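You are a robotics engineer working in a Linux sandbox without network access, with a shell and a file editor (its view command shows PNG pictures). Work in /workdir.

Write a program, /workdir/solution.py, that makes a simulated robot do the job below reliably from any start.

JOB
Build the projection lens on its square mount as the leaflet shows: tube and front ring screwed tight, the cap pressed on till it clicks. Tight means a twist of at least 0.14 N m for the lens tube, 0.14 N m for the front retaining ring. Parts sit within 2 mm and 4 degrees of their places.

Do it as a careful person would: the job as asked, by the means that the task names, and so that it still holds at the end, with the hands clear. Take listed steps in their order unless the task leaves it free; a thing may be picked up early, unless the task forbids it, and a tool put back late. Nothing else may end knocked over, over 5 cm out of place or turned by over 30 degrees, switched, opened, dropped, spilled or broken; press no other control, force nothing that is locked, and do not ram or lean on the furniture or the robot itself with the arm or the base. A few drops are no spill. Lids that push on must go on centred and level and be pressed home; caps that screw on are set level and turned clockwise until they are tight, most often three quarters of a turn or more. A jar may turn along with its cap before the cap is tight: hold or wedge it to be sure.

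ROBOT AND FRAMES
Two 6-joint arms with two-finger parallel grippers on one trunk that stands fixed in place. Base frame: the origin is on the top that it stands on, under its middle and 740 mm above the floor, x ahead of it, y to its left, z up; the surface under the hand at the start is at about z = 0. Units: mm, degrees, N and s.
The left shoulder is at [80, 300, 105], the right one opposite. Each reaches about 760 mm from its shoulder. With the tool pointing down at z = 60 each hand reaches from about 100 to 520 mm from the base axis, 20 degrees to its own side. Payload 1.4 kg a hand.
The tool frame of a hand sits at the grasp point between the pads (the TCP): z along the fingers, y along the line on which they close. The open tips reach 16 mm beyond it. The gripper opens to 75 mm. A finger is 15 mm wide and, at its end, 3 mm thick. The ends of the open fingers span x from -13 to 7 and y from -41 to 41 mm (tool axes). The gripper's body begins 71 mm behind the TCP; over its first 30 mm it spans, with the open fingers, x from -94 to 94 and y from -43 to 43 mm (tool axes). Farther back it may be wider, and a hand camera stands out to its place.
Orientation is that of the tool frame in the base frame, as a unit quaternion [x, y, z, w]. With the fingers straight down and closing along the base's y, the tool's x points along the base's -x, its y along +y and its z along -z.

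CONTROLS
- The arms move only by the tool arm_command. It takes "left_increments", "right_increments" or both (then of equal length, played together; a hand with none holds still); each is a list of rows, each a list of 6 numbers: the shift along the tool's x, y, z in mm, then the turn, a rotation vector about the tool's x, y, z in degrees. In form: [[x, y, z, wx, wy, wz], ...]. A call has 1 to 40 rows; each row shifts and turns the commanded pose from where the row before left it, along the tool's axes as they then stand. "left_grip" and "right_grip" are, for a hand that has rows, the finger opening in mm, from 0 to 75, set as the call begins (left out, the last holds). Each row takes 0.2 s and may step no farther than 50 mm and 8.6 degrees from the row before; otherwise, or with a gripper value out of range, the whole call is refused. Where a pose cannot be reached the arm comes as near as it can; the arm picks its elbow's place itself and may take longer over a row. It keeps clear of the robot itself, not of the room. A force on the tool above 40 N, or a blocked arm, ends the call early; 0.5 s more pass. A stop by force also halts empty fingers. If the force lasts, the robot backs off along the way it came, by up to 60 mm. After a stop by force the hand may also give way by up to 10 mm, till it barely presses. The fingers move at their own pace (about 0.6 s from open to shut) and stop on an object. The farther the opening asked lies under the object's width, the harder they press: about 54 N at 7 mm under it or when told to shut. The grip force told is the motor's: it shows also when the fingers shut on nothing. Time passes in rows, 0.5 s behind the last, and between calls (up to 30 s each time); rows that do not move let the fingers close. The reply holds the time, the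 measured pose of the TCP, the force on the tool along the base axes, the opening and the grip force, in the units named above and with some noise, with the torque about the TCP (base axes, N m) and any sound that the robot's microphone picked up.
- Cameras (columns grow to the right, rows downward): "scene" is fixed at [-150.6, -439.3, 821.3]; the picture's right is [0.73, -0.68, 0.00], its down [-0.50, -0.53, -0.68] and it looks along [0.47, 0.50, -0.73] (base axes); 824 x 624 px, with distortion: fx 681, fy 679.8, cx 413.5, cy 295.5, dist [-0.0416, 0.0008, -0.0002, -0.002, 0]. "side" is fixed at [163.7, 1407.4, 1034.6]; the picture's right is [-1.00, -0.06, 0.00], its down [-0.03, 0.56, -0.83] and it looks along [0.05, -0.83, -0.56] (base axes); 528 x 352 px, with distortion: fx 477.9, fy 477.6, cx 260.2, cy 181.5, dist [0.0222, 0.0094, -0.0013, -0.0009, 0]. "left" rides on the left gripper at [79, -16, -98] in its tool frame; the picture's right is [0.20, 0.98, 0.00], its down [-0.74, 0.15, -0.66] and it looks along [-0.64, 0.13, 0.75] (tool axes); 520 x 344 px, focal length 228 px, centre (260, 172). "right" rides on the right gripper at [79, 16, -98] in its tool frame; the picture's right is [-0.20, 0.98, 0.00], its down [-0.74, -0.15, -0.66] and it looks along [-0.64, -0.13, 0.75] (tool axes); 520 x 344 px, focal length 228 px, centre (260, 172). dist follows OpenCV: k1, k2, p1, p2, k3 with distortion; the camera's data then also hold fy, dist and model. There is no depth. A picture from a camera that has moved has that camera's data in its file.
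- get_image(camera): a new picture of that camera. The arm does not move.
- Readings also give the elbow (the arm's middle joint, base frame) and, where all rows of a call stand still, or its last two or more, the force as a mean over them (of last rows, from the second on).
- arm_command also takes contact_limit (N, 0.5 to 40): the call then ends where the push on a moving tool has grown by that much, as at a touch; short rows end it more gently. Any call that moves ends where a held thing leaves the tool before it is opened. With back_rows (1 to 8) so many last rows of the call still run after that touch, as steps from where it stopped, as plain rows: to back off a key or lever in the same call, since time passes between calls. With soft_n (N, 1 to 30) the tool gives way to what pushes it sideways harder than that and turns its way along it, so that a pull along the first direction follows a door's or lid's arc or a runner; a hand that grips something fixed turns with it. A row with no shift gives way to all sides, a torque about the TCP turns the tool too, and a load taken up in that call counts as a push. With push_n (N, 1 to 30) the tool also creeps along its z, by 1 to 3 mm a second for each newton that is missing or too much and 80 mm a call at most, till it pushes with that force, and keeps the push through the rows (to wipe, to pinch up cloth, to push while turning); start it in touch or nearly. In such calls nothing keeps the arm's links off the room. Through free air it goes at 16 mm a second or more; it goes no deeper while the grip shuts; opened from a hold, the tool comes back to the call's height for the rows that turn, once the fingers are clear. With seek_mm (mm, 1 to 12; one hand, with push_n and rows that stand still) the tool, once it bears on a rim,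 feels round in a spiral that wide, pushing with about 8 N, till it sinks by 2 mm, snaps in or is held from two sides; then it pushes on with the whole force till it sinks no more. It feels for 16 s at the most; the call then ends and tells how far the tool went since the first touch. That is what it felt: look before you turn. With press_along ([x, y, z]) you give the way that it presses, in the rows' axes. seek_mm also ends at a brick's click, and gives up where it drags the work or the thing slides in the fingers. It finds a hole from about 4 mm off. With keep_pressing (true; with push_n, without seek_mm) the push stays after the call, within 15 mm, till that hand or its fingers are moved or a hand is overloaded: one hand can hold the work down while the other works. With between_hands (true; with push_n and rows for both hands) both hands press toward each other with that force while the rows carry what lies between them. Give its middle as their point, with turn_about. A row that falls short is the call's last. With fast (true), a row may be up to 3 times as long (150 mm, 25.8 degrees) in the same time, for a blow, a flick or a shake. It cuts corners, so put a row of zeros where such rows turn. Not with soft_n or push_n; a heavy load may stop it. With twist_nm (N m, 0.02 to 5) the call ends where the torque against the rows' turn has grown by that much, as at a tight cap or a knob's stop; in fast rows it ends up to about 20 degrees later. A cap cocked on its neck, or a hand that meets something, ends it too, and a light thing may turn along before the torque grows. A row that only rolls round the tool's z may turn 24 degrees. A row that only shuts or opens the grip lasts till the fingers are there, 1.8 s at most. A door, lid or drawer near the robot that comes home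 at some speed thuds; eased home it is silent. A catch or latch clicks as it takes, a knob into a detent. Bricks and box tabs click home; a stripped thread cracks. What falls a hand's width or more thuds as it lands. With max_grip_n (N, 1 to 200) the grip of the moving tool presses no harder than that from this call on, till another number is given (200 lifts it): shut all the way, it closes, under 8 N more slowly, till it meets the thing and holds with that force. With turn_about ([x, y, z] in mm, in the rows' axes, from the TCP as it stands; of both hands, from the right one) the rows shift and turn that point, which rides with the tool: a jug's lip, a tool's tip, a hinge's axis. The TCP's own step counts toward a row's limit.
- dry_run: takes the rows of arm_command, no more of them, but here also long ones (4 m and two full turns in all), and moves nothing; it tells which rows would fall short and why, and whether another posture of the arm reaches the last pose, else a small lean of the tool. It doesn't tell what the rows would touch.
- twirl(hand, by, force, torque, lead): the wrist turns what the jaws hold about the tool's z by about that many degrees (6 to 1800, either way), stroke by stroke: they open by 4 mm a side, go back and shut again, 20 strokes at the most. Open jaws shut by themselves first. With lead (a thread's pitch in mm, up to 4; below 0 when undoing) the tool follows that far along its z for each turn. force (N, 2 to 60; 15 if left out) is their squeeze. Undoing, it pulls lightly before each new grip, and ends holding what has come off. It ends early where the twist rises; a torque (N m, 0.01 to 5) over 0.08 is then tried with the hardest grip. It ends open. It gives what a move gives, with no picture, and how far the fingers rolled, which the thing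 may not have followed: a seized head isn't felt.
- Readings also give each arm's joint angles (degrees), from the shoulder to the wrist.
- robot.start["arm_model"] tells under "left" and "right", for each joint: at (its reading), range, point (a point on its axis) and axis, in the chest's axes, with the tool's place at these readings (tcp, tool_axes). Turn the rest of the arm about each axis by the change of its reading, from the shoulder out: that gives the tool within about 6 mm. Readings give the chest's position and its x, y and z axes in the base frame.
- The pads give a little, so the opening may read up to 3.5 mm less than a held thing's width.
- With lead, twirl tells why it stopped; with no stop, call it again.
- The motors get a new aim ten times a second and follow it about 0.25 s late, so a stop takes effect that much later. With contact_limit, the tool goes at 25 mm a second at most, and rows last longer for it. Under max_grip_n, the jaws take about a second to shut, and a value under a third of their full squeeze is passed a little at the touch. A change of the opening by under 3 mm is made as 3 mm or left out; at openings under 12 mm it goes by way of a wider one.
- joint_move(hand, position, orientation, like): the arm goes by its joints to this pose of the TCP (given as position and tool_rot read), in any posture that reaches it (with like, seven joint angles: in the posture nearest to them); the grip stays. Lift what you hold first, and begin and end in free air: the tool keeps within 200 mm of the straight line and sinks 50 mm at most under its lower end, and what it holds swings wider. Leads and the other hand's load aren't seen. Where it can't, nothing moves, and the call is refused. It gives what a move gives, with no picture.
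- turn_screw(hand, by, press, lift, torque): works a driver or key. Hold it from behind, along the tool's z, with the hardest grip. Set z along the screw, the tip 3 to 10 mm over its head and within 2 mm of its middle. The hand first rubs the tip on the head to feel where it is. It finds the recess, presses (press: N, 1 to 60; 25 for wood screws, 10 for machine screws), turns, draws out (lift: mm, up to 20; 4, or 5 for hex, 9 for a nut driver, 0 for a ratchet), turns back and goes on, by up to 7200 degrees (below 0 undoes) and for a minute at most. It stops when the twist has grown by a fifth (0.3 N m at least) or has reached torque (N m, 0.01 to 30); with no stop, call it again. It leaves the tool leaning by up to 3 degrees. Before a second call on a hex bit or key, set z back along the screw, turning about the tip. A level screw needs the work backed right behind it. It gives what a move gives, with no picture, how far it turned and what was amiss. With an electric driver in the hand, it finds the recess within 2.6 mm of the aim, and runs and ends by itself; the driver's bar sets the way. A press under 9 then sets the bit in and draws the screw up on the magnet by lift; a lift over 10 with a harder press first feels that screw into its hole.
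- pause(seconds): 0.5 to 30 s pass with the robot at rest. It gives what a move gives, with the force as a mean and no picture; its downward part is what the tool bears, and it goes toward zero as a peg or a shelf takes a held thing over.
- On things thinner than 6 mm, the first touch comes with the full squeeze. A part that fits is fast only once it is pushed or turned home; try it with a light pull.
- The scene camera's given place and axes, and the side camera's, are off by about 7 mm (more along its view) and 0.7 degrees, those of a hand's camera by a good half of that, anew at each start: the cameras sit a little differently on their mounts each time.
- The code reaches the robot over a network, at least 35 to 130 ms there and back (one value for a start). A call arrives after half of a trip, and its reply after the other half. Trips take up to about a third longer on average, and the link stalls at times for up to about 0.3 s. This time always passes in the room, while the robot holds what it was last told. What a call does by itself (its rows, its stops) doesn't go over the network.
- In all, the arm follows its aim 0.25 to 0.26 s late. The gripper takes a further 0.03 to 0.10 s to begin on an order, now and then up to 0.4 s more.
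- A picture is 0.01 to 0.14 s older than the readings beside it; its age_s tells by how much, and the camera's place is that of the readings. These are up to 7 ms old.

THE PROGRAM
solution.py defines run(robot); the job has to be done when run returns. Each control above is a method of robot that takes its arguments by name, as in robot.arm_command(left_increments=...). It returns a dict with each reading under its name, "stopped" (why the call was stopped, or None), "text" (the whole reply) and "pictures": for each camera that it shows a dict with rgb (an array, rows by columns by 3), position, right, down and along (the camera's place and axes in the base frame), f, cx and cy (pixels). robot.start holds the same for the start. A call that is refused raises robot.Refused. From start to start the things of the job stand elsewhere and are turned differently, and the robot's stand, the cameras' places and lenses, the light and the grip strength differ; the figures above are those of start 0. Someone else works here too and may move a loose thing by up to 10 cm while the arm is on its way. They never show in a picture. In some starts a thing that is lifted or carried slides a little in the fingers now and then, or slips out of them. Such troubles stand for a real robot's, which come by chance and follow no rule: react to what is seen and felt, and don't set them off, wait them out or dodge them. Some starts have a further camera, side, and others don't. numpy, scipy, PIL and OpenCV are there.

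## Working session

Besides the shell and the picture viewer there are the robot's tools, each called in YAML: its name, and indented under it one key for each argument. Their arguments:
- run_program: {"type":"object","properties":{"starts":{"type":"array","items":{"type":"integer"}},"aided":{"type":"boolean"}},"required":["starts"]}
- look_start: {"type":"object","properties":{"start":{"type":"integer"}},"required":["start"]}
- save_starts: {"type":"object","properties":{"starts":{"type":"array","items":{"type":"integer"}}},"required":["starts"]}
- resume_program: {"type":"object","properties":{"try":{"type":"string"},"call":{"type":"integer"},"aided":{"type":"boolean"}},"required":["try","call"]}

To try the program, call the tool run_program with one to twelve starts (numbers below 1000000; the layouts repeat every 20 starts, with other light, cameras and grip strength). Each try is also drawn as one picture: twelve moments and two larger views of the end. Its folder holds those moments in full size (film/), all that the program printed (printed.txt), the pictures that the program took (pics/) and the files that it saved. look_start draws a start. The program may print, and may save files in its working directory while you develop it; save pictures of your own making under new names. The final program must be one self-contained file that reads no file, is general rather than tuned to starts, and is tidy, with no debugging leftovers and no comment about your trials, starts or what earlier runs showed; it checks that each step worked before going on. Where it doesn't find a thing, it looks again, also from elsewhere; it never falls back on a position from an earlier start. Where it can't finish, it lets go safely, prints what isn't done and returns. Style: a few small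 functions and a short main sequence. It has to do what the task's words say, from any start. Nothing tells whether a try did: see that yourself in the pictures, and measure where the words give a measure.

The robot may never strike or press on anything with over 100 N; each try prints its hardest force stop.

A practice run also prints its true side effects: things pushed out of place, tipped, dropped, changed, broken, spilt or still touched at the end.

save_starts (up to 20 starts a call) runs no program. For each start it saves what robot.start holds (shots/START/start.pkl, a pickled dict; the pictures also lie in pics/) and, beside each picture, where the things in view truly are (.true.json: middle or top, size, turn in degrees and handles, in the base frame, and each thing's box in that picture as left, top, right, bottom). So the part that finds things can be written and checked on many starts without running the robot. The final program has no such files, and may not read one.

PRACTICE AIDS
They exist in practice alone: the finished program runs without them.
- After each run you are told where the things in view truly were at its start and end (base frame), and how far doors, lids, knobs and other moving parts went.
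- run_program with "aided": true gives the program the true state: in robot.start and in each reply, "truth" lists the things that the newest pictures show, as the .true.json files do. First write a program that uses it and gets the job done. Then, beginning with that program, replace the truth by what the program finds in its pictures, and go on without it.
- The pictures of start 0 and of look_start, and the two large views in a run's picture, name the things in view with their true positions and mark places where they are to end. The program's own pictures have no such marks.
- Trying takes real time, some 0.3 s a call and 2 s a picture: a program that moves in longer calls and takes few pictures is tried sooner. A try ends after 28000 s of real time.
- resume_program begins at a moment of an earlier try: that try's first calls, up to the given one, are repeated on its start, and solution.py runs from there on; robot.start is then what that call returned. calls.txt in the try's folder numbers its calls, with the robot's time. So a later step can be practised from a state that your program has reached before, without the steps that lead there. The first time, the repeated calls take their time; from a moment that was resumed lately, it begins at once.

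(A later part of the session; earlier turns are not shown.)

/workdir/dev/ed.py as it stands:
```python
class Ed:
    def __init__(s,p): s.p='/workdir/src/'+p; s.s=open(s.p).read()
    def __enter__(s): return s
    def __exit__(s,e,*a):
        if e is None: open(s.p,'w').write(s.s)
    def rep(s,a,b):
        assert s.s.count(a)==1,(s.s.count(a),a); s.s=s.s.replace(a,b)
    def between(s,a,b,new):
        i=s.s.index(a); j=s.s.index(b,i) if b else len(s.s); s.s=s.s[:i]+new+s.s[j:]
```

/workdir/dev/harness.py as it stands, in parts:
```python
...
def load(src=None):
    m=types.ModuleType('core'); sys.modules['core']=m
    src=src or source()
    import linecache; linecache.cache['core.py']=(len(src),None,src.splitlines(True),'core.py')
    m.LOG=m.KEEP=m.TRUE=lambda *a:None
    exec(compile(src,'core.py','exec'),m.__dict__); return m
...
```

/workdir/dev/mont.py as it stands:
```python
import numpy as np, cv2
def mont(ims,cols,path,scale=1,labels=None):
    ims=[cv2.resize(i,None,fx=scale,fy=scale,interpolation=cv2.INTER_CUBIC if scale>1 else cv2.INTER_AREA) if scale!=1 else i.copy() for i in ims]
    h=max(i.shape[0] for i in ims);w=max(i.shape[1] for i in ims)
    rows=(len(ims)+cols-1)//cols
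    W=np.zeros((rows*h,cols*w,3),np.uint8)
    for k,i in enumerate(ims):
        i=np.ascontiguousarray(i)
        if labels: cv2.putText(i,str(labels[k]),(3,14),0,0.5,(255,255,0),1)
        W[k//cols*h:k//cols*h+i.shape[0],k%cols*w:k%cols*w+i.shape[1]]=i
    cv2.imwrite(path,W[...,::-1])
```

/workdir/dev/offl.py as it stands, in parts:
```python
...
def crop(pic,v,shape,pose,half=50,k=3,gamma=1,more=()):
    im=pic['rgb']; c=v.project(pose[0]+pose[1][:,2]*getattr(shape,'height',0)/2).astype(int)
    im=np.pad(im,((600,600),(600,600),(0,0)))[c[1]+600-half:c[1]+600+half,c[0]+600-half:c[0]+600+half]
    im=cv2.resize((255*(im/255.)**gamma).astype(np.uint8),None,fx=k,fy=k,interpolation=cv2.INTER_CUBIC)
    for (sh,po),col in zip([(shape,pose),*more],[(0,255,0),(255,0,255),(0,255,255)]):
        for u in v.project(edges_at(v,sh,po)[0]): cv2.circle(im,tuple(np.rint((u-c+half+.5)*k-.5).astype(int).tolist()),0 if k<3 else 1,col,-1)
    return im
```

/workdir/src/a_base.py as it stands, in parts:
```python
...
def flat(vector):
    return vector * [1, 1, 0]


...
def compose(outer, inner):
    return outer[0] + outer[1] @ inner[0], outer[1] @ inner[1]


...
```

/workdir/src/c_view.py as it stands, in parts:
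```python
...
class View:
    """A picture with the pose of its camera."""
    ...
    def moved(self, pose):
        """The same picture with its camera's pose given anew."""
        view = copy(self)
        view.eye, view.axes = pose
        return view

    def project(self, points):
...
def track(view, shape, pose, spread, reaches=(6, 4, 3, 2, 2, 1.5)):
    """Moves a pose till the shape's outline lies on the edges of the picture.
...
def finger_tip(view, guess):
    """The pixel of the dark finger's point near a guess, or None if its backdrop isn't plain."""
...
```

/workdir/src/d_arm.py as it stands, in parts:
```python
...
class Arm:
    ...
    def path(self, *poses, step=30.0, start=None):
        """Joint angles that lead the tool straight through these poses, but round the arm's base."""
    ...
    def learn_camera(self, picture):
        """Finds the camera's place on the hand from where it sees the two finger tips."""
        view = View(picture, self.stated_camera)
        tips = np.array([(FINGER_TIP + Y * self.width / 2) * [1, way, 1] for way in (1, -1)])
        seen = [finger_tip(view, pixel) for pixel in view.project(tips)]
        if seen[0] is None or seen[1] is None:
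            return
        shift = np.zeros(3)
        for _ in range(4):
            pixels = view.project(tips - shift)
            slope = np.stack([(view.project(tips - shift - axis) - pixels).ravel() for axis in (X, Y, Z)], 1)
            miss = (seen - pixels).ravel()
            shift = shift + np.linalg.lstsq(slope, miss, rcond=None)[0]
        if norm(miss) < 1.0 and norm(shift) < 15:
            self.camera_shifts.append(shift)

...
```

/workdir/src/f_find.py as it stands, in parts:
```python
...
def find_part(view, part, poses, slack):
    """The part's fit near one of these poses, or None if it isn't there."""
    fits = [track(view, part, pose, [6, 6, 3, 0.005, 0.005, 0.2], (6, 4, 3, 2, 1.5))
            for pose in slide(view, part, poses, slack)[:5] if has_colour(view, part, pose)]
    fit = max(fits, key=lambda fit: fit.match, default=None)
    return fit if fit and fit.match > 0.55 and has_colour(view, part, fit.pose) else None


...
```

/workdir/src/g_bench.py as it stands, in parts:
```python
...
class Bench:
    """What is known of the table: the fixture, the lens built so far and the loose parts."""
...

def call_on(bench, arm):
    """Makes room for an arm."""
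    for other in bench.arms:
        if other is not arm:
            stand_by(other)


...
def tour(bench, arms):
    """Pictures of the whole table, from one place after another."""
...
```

View /tmp/m.png

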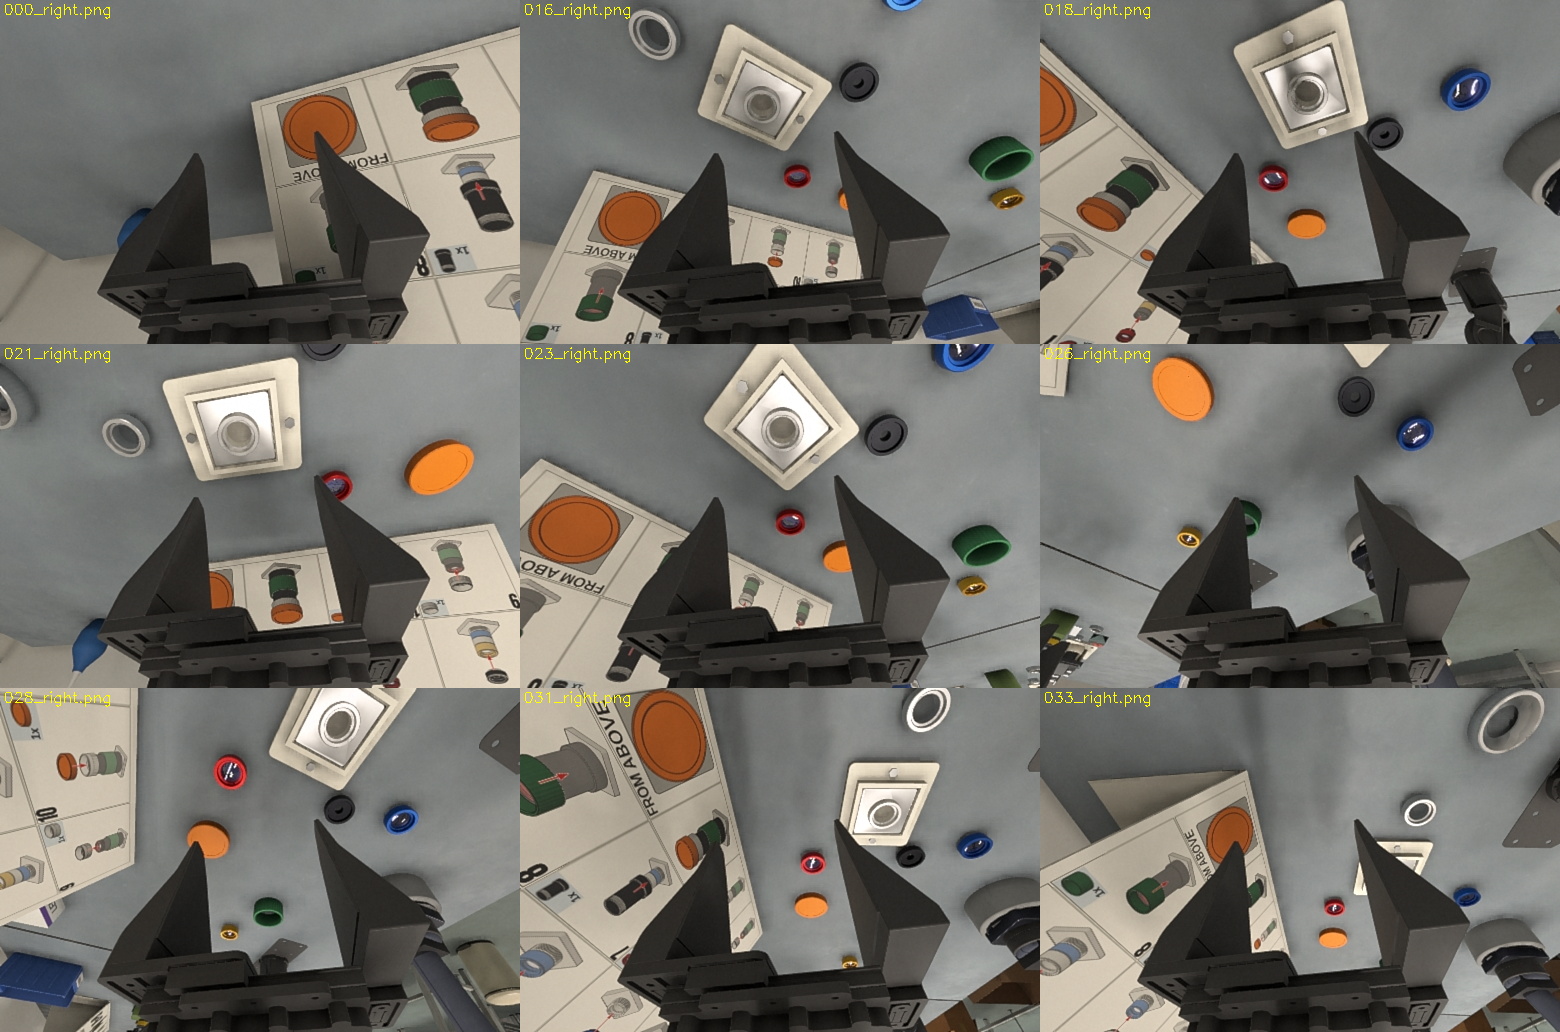

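```bash
cd /workdir; cat > /tmp/d.py <<'E'
import sys; sys.path.insert(0,'/workdir/dev')
from offl import *
import json
def dbg(A,picture):
    view = View(picture, A.stated_camera)
    tips = np.array([(FINGER_TIP + Y * A.width / 2) * [1, way, 1] for way in (1, -1)])
    seen = [finger_tip(view, pixel) for pixel in view.project(tips)]
    if seen[0] is None or seen[1] is None: return None
    shift = np.zeros(3)
    for _ in range(4):
        pixels = view.project(tips - shift)
        slope = np.stack([(view.project(tips - shift - axis) - pixels).ravel() for axis in (X, Y, Z)], 1)
        miss = (seen - pixels).ravel()
        shift = shift + np.linalg.lstsq(slope, miss, rcond=None)[0]
    return (np.array(seen)-view.project(tips)).ravel(),shift,miss
for s in (2,5):
    P=pickle.load(open(f'runs/024_start{s}/data.pkl','rb'))
    class R: start=P['start']
    B=Bench(R)
    A=B.arms[1]
    for d in [d for d in P['data'] if d['side']==A.side and d['width']>45][:12]:
        A.width=d['width']; print(s,d['tag'],d['width'],d['pic']['f'],dbg(A,d['pic']))
E
python3 /tmp/d.py; cat dev/cal3.py dev/tips.py | cut -c1-200
```

```text
2 pick 75.0 227.7 None
2 pick 75.0 227.7 (array([-11.35,   4.59,   3.61,   3.19]), array([  9.52,   4.34, -11.53]), array([-0.12, -0.68,  0.13,  0.74]))
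2 after 74.9 227.7 None
2 pick 74.9 227.7 (array([-11.05,   4.57,   3.81,   2.7 ]), array([  9.45,   4.16, -11.65]), array([-0.08, -0.45,  0.08,  0.48]))
2 after 75.0 227.7 (array([-11.15,   4.84,   3.67,   3.19]), array([  9.54,   4.26, -11.4 ]), array([-0.1 , -0.56,  0.1 ,  0.61]))
2 pick 75.0 227.7 None
2 pick 75.0 227.7 None
2 after 74.5 227.7 (array([-10.98,   4.76,   3.65,   3.01]), array([  9.44,   4.19, -11.38]), array([-0.09, -0.5 ,  0.09,  0.53]))
2 pick 74.5 227.7 None
2 pick 74.5 227.7 None
2 after 75.0 227.7 (array([-11.19,   4.84,   3.64,   3.19]), array([  9.54,   4.28, -11.4 ]), array([-0.1 , -0.56,  0.1 ,  0.61]))
2 pick 75.0 227.7 None
5 pick 75.0 227.7 (array([-1.18, -1.58, -0.4 , -0.39]), array([-0.26,  0.42, -0.83]), array([-0.1 , -0.57,  0.11,  0.62]))
5 after 75.0 227.7 (array([-1.36, -1.58, -0.65,  0.11]), array([-0.27,  0.55, -0.59]), array([-0.14, -0.81,  0.15,  0.87]))
5 pick 75.0 227.7 (array([-1.26, -1.33, -0.27, -0.39]), array([-0.06,  0.44, -1.  ]), array([-0.08, -0.48,  0.09,  0.52]))
5 after 75.0 227.7 (array([-1.27, -1.58, -0.52,  0.11]), array([-0.24,  0.49, -0.63]), array([-0.14, -0.81,  0.15,  0.88]))
5 pick 75.0 227.7 None
5 after 75.0 227.7 (array([-1.25, -1.58, -0.61,  0.11]), array([-0.3 ,  0.5 , -0.54]), array([-0.14, -0.8 ,  0.15,  0.87]))
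5 pick 75.0 227.7 (array([-1.26, -1.58, -0.39, -0.14]), array([-0.18,  0.46, -0.83]), array([-0.12, -0.7 ,  0.13,  0.76]))
5 after 74.4 227.7 (array([-1.22, -1.42, -0.57,  0.19]), array([-0.23,  0.49, -0.51]), array([-0.14, -0.77,  0.15,  0.84]))
5 pick 74.4 227.7 (array([-1.33, -1.67, -0.46, -0.06]), array([-0.22,  0.49, -0.8 ]), array([-0.14, -0.78,  0.15,  0.85]))
5 pick 74.4 227.7 (array([-1.41, -1.42, -0.43, -0.06]), array([-0.08,  0.53, -0.88]), array([-0.12, -0.68,  0.13,  0.73]))
5 after 75.0 227.7 (array([-1.17, -1.33, -0.5 ,  0.11]), array([-0.18,  0.46, -0.56]), array([-0.12, -0.69,  0.13,  0.75]))
5 pick 75.0 227.7 (array([-1.23, -1.33, -0.62,  0.11]), array([-0.23,  0.51, -0.5 ]), array([-0.12, -0.69,  0.13,  0.74]))
import sys,pickle; sys.path.insert(0,'/workdir/dev')
from kin import *
np.set_printoptions(suppress=True,linewidth=160,precision=2)
out=pickle.load(open('/tmp/poses.pkl','rb'))
def cols(K,q,c,Rt,cp,cR,p,use):
    _,_,J,A,P,Ts=K.fk(np.radians(q),True)
    Jc=np.vstack([np.cross(A,c-P).T,A.T])*np.pi/180   # per degree
    C=[Jc]; pr=[np.full(6,2.)]
    C.append(np.block([[Rt,np.zeros((3,3))],[np.zeros((3,3)),Rt*np.pi/180]])); pr.append([4,4,4,.4,.4,.4])
    # gravity torques
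    ms=[(1.5,1,(P[1]+P[2])/2),(1.,2,(P[2]+P[3])/2),(.45,3,P[3]),(.4,4,P[4]),(.7,5,P[5]+Rt[:,2]*40)]
    tau=np.array([sum(m*A[j]@np.cross(x-P[j],[0,0,-9.81e-3]) for m,l,x in ms if l>=j) for j in range(6)])
    if 'g' in use: C.append(Jc*tau); pr.append([.01,.3,.3,1,1,1])
    if 'b' in use:
        dq=np.linalg.solve(J,np.r_[cp-p,Rot.from_matrix(cR@Rt.T).as_rotvec()])
        C.append(Jc*np.sign(dq)); pr.append(np.full(6,.3))
    if 's' in use: C.append(Jc*np.tanh(tau/.03)); pr.append(np.full(6,.3))
    if 'k' in use: C.append(Jc*(np.radians(q)-np.radians([45,25,75,75,90,0]))); pr.append(np.full(6,1))
    if 'p' in use: C.append(np.eye(6)[:,:3]); pr.append(np.full(3,2))
    return np.hstack(C),np.concatenate(pr)
for use in ['','g','b','s','k','p','gb','gk','gs','gbk']:
  tot=[];chi=0
  for key,L in out.items():
    S=pickle.load(open(f'runs/{key[0]}/data.pkl','rb'))['start']; K=Kin(S,key[1])
    As=[];bs=[];Es=[]
    for q,c0,R0,c,R,H,cp,cR,p,Rt in L:
        C,pr=cols(K,q,c0,Rt,cp,cR,p,use); e=np.r_[c-c0,Rot.from_matrix(R@R0.T).as_rotvec()]
        cov=np.linalg.inv(H)*.3**2+np.diag([.2,.2,.3,.001,.001,.001])**2; W=np.linalg.cholesky(np.linalg.inv(cov)).T
        As.append(W@C);bs.append(W@e);Es.append((C,e,c,Rt,p))
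    A=np.vstack(As+[np.diag(1/pr)]);b=np.concatenate(bs+[0*pr])
    for it in range(5):
        w=np.ones(len(b)) if it==0 else 1/np.sqrt(1+(r/2)**2); w[-len(pr):]=1
        x=np.linalg.lstsq(A*w[:,None],b*w,rcond=None)[0]; r=A@x-b
    chi+=np.sum(np.log(1+(r/2)**2))
    for C,e,c,Rt,p in Es:
        d=e-C@x; tot.append(np.r_[d[:3]+np.cross(d[3:],p-c),np.degrees(d[3:])])
    if use in('','gbk'): print(key,len(L),x)
  print(use,round(chi),1.48*np.median(np.abs(tot),0))
import sys,pickle; sys.path.insert(0,'/workdir/dev')
from vis0 import *
np.set_printoptions(suppress=True,linewidth=160,precision=2)
def tip_px(V,guess,body):
    k=4; x0,y0=int(guess[0])-25,int(guess[1])-22
    g=cv2.resize(V.img[y0:y0+60,x0:x0+50].mean(2),None,fx=k,fy=k,interpolation=cv2.INTER_CUBIC)
    dark=np.percentile(g[-40:],15); light=np.median(g[:100])
    n,lab=cv2.connectedComponents((g<(dark+light)/2).astype(np.uint8))
    l=np.bincount(lab[-1],minlength=2)[1:].argmax()+1
    ys,xs=np.nonzero(lab==l)
    if len(ys)==0: return np.array([np.nan]*2)
    top=ys.min()
    return np.array([x0+(xs[ys<top+6].mean()+.5)/k-.5,y0+top/k-.5])
for side in('left','right'):
  O=[]
  for s in range(20):
    S=pickle.load(open(f'shots/{s}/start.pkl','rb')); V=View(S['pictures'][side])
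    p=np.array(S[side+'_position']);R=Rot.from_quat(S[side+'_tool_rot']).as_matrix()
    c=R.T@(V.c-p);Rc=R.T@V.R;w=S[side+'_width']
    o=[]
    for sg in(-1,1):
        u=tip_px(V,V.proj(p+R@[0,sg*(w/2+1),16]),None)
        d=Rc@np.r_[(u-V.m)/V.f,1]; o+=list((c+d*(16-c[2])/d[2])[:2])
    O.append(o)
    if s==0: print(c,Rc.T)
  O=np.array(O); print(side,np.median(O,0),O.std(0)); print(np.c_[O[:,0]-O[:,2],O[:,3]-O[:,1],(O[:,0]+O[:,2])/2,(O[:,1]+O[:,3])/2].T)
D=pickle.load(open('runs/004_start0/data.pkl','rb'))['data']
for d in D[30:37]+D[:8]:
    V=View(d['pic']);S=d['r'];side='left'
    p=np.array(S[side+'_position']);R=Rot.from_quat(S[side+'_tool_rot']).as_matrix()
    c=R.T@(V.c-p);Rc=R.T@V.R;w=S[side+'_width'];o=[]
    for sg in(-1,1):
        u=tip_px(V,V.proj(p+R@[0,sg*(w/2+1),16]),None)
        dd=Rc@np.r_[(u-V.m)/V.f,1]; o+=list((c+dd*(16-c[2])/dd[2])[:2])
    print(w,np.array(o),o[3]-o[1]-w,V.f)
```

```bash
cd /workdir; grep -v -e '   step' -e desc -e travel -e ' cal ' -e ' plan ' -e TEXT -e '  grip' -e '  look' runs/024_start5/log.txt | cut -c1-150 | sed 's/^\[[0-9]* p[0-9]* //'
```

```text
82s]   held 33.2 0.91 [ 0.8  -0.02 21.2 ] [-1.16 -0.52  0.79] [-0.03 -0.41  0.  ] T[-3.  -3.  39.5] 1 4.0
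87s]   held 33.2 0.89 [-0.35 -0.54 21.98] [-0.23 -0.07  0.23] [-0.   -0.76  0.  ] T[-1.   0.  34.5] 0 4.0
87s]   plate 0.8 [1.01 0.79 0.14] seen [ 0.46  0.24 33.37] yaw 0.0
94s]   height -0.68 [ 0.5   1.18 -0.38]
94s]   down T[-1.   0.  19.5] 1 4.0
99s]   after blue lens cell 0.94 [ 0.11  0.12 -1.26] 0.13 True T[-1.   0.  19.5] 0 4.0
99s]   after2 0.94 [-0.35 -0.07 -0.18]
127s]   held 33.2 0.34 [-0.82  0.   22.78] [-1.44 -0.08  1.64] [-0.01  0.8   0.  ] T[ 2.  0. 52.] 1 -70.0
132s]   held 33.2 0.36 [-2.26 -0.08 24.42] [-0.58 -0.15  0.84] [-0.03  0.53  0.  ] T[ 0. -1. 42.] 0 -69.0
132s]   plate 0.8 [0.51 0.74 1.02] seen [ 0.61 -0.38 41.73] yaw 0.0
141s]   height -1.09 [ 0.85 -0.17 -0.41]
141s]   down T[ 0. -1. 30.] 0 -69.0
144s]   after spacer ring 0.57 [ 0.5  -0.66 -0.62] 1.84 True T[ 0. -1. 30.] 0 -69.0
144s]   after2 0.56 [ 0.66 -0.86 -0.05]
185s]   held 33.2 0.86 [ 0.3  -0.08 23.91] [-0.33 -0.38  1.08] [-0.05  0.74  0.  ] T[ 1.  -1.  64.5] 1 -165.0
195s]   held 33.2 0.82 [-0.03 -0.45 25.  ] [-0.11 -0.01  0.2 ] [-0.03 -0.05 -0.  ] T[-1.   1.  55.5] 1 -165.0
195s]   plate 0.83 [ 0.69 -0.13  0.92] seen [ 0.05  1.01 54.91] yaw 0.0
203s]   height -1.07 [-0.66  0.21 -1.09]
203s]   down T[ 0.  -2.  42.5] 1 -165.0
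207s]   after gold lens cell 0.96 [ 0.19 -1.33 -0.34] 0.45 True T[ 0.  -1.  42.5] 0 -165.0
207s]   after2 0.96 [ 0.15 -1.43 -0.08]
235s]   held 33.6 0.72 [-0.88  0.02 19.73] [-0.88 -0.33  0.53] [-0.03  0.55  0.  ] T[ 3.   1.  79.5] 0 -144.0
241s]   held 33.6 0.62 [-1.76 -0.31 20.26] [ 0.    0.02 -0.02] [-0.   -0.06 -0.  ] T[-2.   0.  68.5] 0 -144.0
241s]   plate 0.8 [ 0.39 -0.23  0.72] seen [-1.22 -0.21 68.46] yaw 0.0
247s]   height 0.31 [-0.53 -0.65  0.38]
247s]   down T[-1.  -1.  55.5] 1 -144.0
251s]   after aperture stop 0.94 [-0.4  -1.06  0.27] 0.43 True T[-1.  -1.  55.5] 0 -144.0
251s]   after2 0.96 [-0.3  -1.09  0.05]
292s]   put -2.19 [180.    45.07   2.34]
348s]   held 33.2 0.79 [-0.35  0.   21.07] [-0.78 -0.39  0.06] [-0.05 -0.15 -0.  ] T[ 0.  0. 86.] 1 60.0
354s]   held 33.2 0.64 [-1.14 -0.39 21.13] [ 1.35  0.27 -1.37] [ 0.   -1.68 -0.  ] T[-1.  0. 79.] 1 59.0
354s]   plate 0.83 [-0.08 -0.41  0.34] seen [-1.09 -0.28 79.58] yaw 0.0
361s]   height 1.08 [-1.09 -0.92  1.96]
361s]   down T[-1. -1. 65.] 1 60.0
365s]   after red lens cell 0.83 [-0.43 -1.68  0.28] 0.85 True T[-1. -1. 64.] 0 60.0
365s]   after2 0.91 [-0.48 -1.68  0.04]
422s]   put -2.52 [ 396.48 -426.49   25.64]
464s]   put -2.54 [ 377.25 -430.13    0.12]
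499s]   held 41.6 0.48 [-0.24 -0.2  37.3 ] [-1.08 -0.43 -2.15] [-0.04 -0.04  0.  ] T[ -1.    4.  100.5] 2 -72.0
514s]   held 41.6 0.5 [-1.32 -0.63 35.15] [-0.02 -0.01 -0.13] [ 0.04 -0.35  0.  ] T[-1.   0.  87.5] 1 -72.0
514s]   plate 0.71 [-0.12 -1.    0.24] seen [-0.9   0.38 87.85] yaw 45.0
539s]   height 0.76 [0.71 1.46 1.36]
539s]   down T[-1.  -1.  20.5] 4 -72.0
544s]   after lens tube 0.94 [ 1.28  0.66 -2.12] 0.38 True T[ 0.   0.  19.5] 0 -71.0
544s]   after2 0.71 [ 0.77  0.31 -0.19]
569s]   stroke 179.3 0.12 40.8 [ 1.6   0.81 -0.82]
571s]     T[ 0.   0.  19.5] 0 110.0
592s]   stroke 358.37 0.13 40.8 [ 2.53 -0.18  0.97]
594s]     T[ 0.   0.  18.5] 0 -68.0
615s]   stroke 537.39 0.11 40.6 [2.03 0.3  0.11]
617s]     T[ 0.   0.  17.5] 0 114.0
639s]   stroke 716.44 0.12 40.6 [2.12 0.51 0.72]
641s]     T[ 0.   0.  16.5] 0 -65.0
662s]   stroke 895.93 0.05 40.6 [1.61 0.41 1.25]
664s]     T[ 0.   0.  16.5] 0 116.0
692s]   stroke 1074.08 0.26 40.8 [1.53 0.28 0.54]
694s]     T[ 0.   0.  15.5] 0 -62.0
709s] STOPPED stopped in row 4 (right hand): the torque grew by the amount asked; the commanded pose is now the measured one
710s]   stroke 1088.26 0.59 40.8 [-0.08 -0.3   1.16]
712s]     T[ 0.   0.  15.5] 0 -72.0
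717s]   after lens tube 0.95 [ 1.58  0.44 -2.58] 0.23 False T[ 0.   0.  15.5] 0 -72.0
717s]   after2 0.64 [ 0.88  0.2  -0.15]
760s]   put -1.04 [230.08  19.64   1.61]
798s]   held 5.8 0.66 [-1.83 23.13 29.63] [-2.8  -0.9   0.16] [-0.03 -0.53  0.  ] T[  3.   1. 100.] 1 4.0
803s]   held 5.8 0.57 [-4.63 22.23 29.79] [ 0.11 -0.17 -0.39] [-0.02 -0.91 -0.  ] T[-1. -1. 88.] 1 4.0
803s]   plate 0.76 [-0.38 -0.15 -0.07] seen [-0.61 -0.92 88.65] yaw 0.0
812s]   height 0.37 [-0.39  0.31  0.75]
812s]   down T[ 0.  0. 67.] 2 4.0
816s]   after ribbed grip ring 0.55 [ 0.33  0.15 -4.14] 0.41 True T[ 0.  0. 29.] 0 -5.0
816s]   after2 0.42 [-1.42 -0.24 -0.06]
846s]   held 47.6 0.35 [ 0.47  0.   21.48] [-0.43 -0.18  1.5 ] [-0.01  2.77  0.01] T[ 2. -1. 98.] 1 -68.0
851s]   held 47.6 0.42 [ 0.04 -0.18 22.98] [ 0.55  0.02 -0.15] [0.05 1.04 0.  ] T[ 0.  0. 87.] 3 -68.0
851s]   plate 0.82 [ 0.4  -0.23  0.13] seen [-0.67 -0.32 87.17] yaw 0.0
858s]   height -0.55 [-0.84  0.38 -0.45]
858s]   down T[ 0.  0. 76.] 0 -67.0
863s]   after front retaining ring 0.75 [ 1.04 -0.23  0.79] 0.59 True T[ 0.  0. 76.] 0 -67.0
863s]   after2 0.74 [1.33 0.11 0.13]
885s]   stroke 179.36 0.11 47.2 [ 1.83  0.82 -1.51]
887s]     T[ 0.  0. 75.] 0 114.0
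913s]   stroke 358.84 0.07 47.2 [1.25 0.21 0.31]
915s]     T[ 0.  0. 75.] 0 -65.0
937s]   stroke 538.11 0.04 47.2 [ 1.86 -0.48 -0.39]
939s]     T[ 0.  0. 74.] 0 116.0
965s]   stroke 717.12 0.08 47.2 [ 1.24 -0.28  0.31]
967s]     T[ 0.  0. 73.] 0 -62.0
988s]   stroke 896.01 0.09 47.4 [ 2.07 -0.58 -0.69]
990s]     T[ 0.  0. 72.] 0 119.0
1012s]   stroke 1074.07 0.29 47.6 [ 2.28 -0.8  -0.15]
1014s]     T[ 0.  0. 72.] 0 -60.0
1028s] STOPPED stopped in row 3 (right hand): the torque grew by the amount asked; the commanded pose is now the measured one
1030s]   stroke 1087.0 0.59 47.6 [-0.62  0.46  0.12]
1032s]     T[ 0.  0. 72.] 0 -69.0
1036s]   after front retaining ring 0.71 [ 0.49 -0.24  0.15] 0.21 True T[ 0.  0. 72.] 0 -69.0
1036s]   after2 0.75 [ 0.63 -0.2  -0.  ]
1068s]   held 53.4 0.82 [-1.58  0.07 19.82] [ 1.16 -0.13  0.16] [-0.   -0.08 -0.  ] T[ -2.   4. 106.] 0 -19.0
1073s]   held 53.4 0.8 [-0.43 -0.06 19.98] [-0.22 -0.05  0.16] [-0.    0.07 -0.  ] T[ -2.   3. 100.] 0 -19.0
1073s]   plate 0.67 [ 1.1  -0.41  0.04] seen [ -1.24   1.23 101.61] yaw 90.0
1081s]   height 1.01 [ 1.23 -2.12  1.76]
1081s]   down T[ 0.  0. 86.] 1 -19.0
1087s]   after orange dust cap 0.96 [-0.67 -1.05  1.4 ] 1.09 True T[ 0.  0. 86.] 0 -19.0
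1087s]   after2 0.91 [ 0.01 -0.75  0.16]
1100s]   press 0 3.5 [0.   1.05 1.84]
1101s]   press 4 5.7 [0.42 0.65 1.56]
1102s]   press 8 7.7 [0.43 0.55 1.42]
1102s]   press 12 8.9 [0.23 0.46 1.2 ]
1103s]   press 16 11.7 [0.23 0.37 0.44]
1104s]   press 20 12.6 [0.34 0.17 0.3 ]
1105s]   press 24 13.6 [0.02 0.69 0.06]
1110s]   after orange dust cap 0.92 [-0.77 -0.73  1.58] 1.26 True T[ 0.  0. 85.] 0 -19.0
1110s]   after2 0.86 [-0.01 -0.27  0.19]
1115s] END
```

View /workdir/runs/024_start13/film.png

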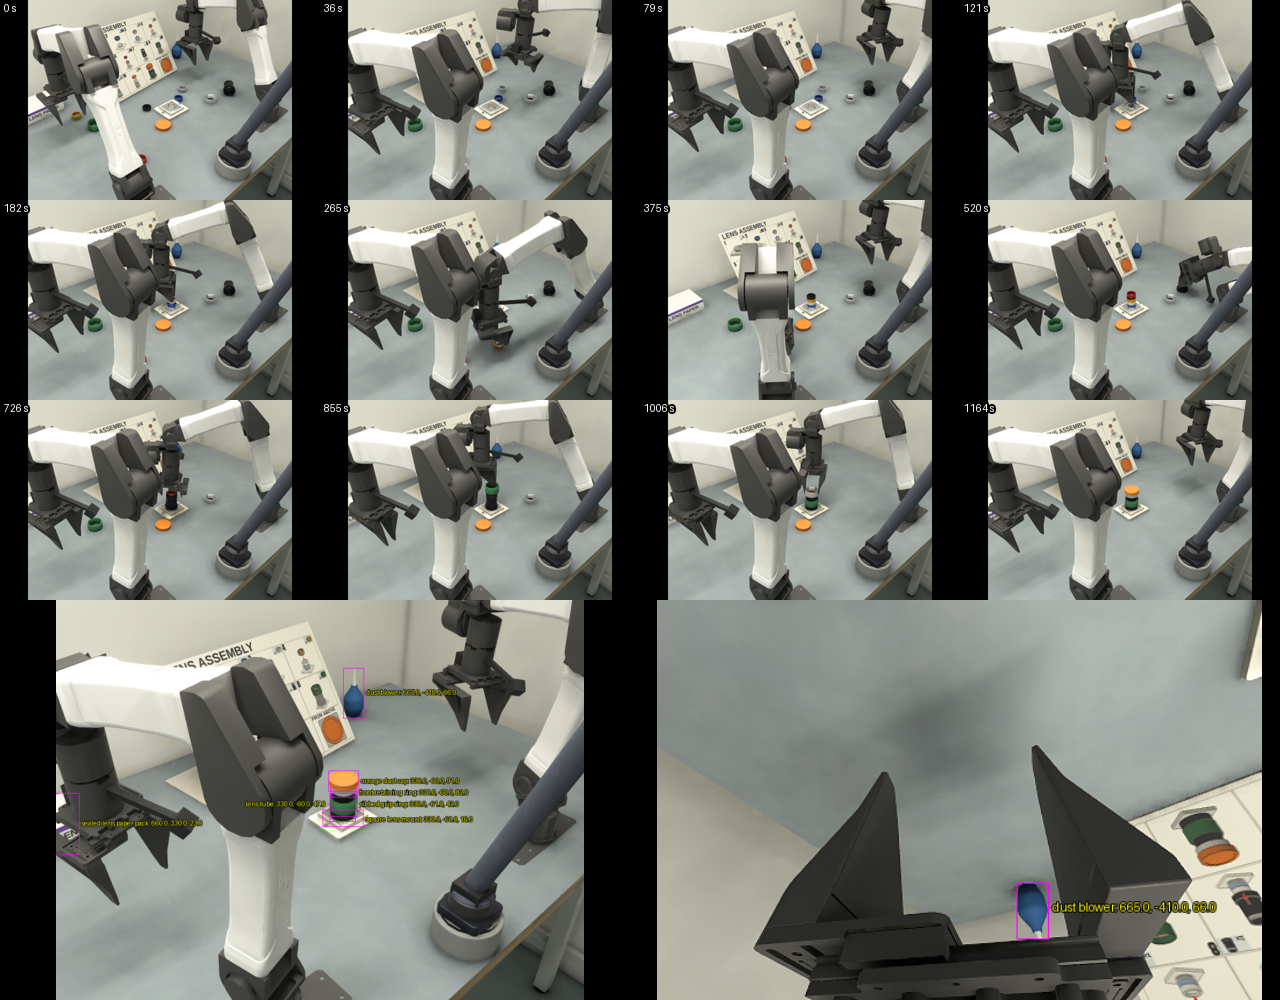

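```bash
cd /workdir; python3 - <<'E'
import sys; sys.path.insert(0,'/workdir/dev')
from ed import Ed
with Ed('d_arm.py') as e:
    e.rep("if norm(miss) < 1.0 and norm(shift) < 15:","if norm(miss) < 2.2 and norm(shift) < 30:")
with Ed('g_bench.py') as e:
    e.rep('''    call_on(bench, arm)
    swing, distance''','''    views = tour(bench, [arm])
    while next(views, None) and len(arm.camera_shifts) < 3:
        pass
    swing, distance''')
E
cat >> dev/offl.py <<'E'
BY={P.name:P for P in PARTS}
def records(pattern,tag=None,part=None):
    for p in sorted(glob.glob(f'/workdir/runs/{pattern}/data.pkl')):
        for d in pickle.load(open(p,'rb'))['data']:
            if (tag is None or d['tag']==tag) and (part is None or d['part']==part.name):
                d['run']=p.split('/')[-2].replace('_start','/'); d['view']=View(d['pic'],d['eye']); d['P']=BY[d['part']]
                T=d['truth']
                if d['part'] in T and 'square lens mount' in T:
                    t=T[d['part']]; d['foot']=np.array(t['centre'])-flat(np.array(T['square lens mount']['centre']))-Z*d['P'].height/2; d['tilt']=t['tilt']
                yield d
E
cat > /tmp/e.py <<'E'
import sys; sys.path.insert(0,'/workdir/dev')
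from offl import *
ims=[];lab=[]
D=list(records('024_start[51]*'))
for P in (SPACER,FRONT,STOP,TUBE,GRIP):
  for run in ('024/5','024/13'):
    for tag in ('pick','held','after'):
        d=[d for d in D if d['run']==run and d['tag']==tag and d['P'] is P][-1]; v=d['view']
        if tag=='after': pose=compose(d['extra'],(d['foot'],np.eye(3)))
        elif tag=='held': pose=track(v.moved(d['camera']),P,d['extra'],[3, 0.4, 1.5, 0.005, 0.03, 0.001]).pose; v=v.moved(d['camera'])
        else: pose=find_part(v,P,[d['extra']],15).pose
        ims.append(crop(d['pic'],v,P,pose,44 if P.radius<20 else 66,6 if P.radius<20 else 4,.6 if P.look is BLACK else 1)[:528,:528]); lab.append(f'{run} {tag}')
mont(ims[:12],6,'/tmp/m.png',.62,lab[:12]); mont(ims[12:],6,'/tmp/m2.png',.62,lab[12:])
E
python3 /tmp/e.py
```

```text
(no output)
```

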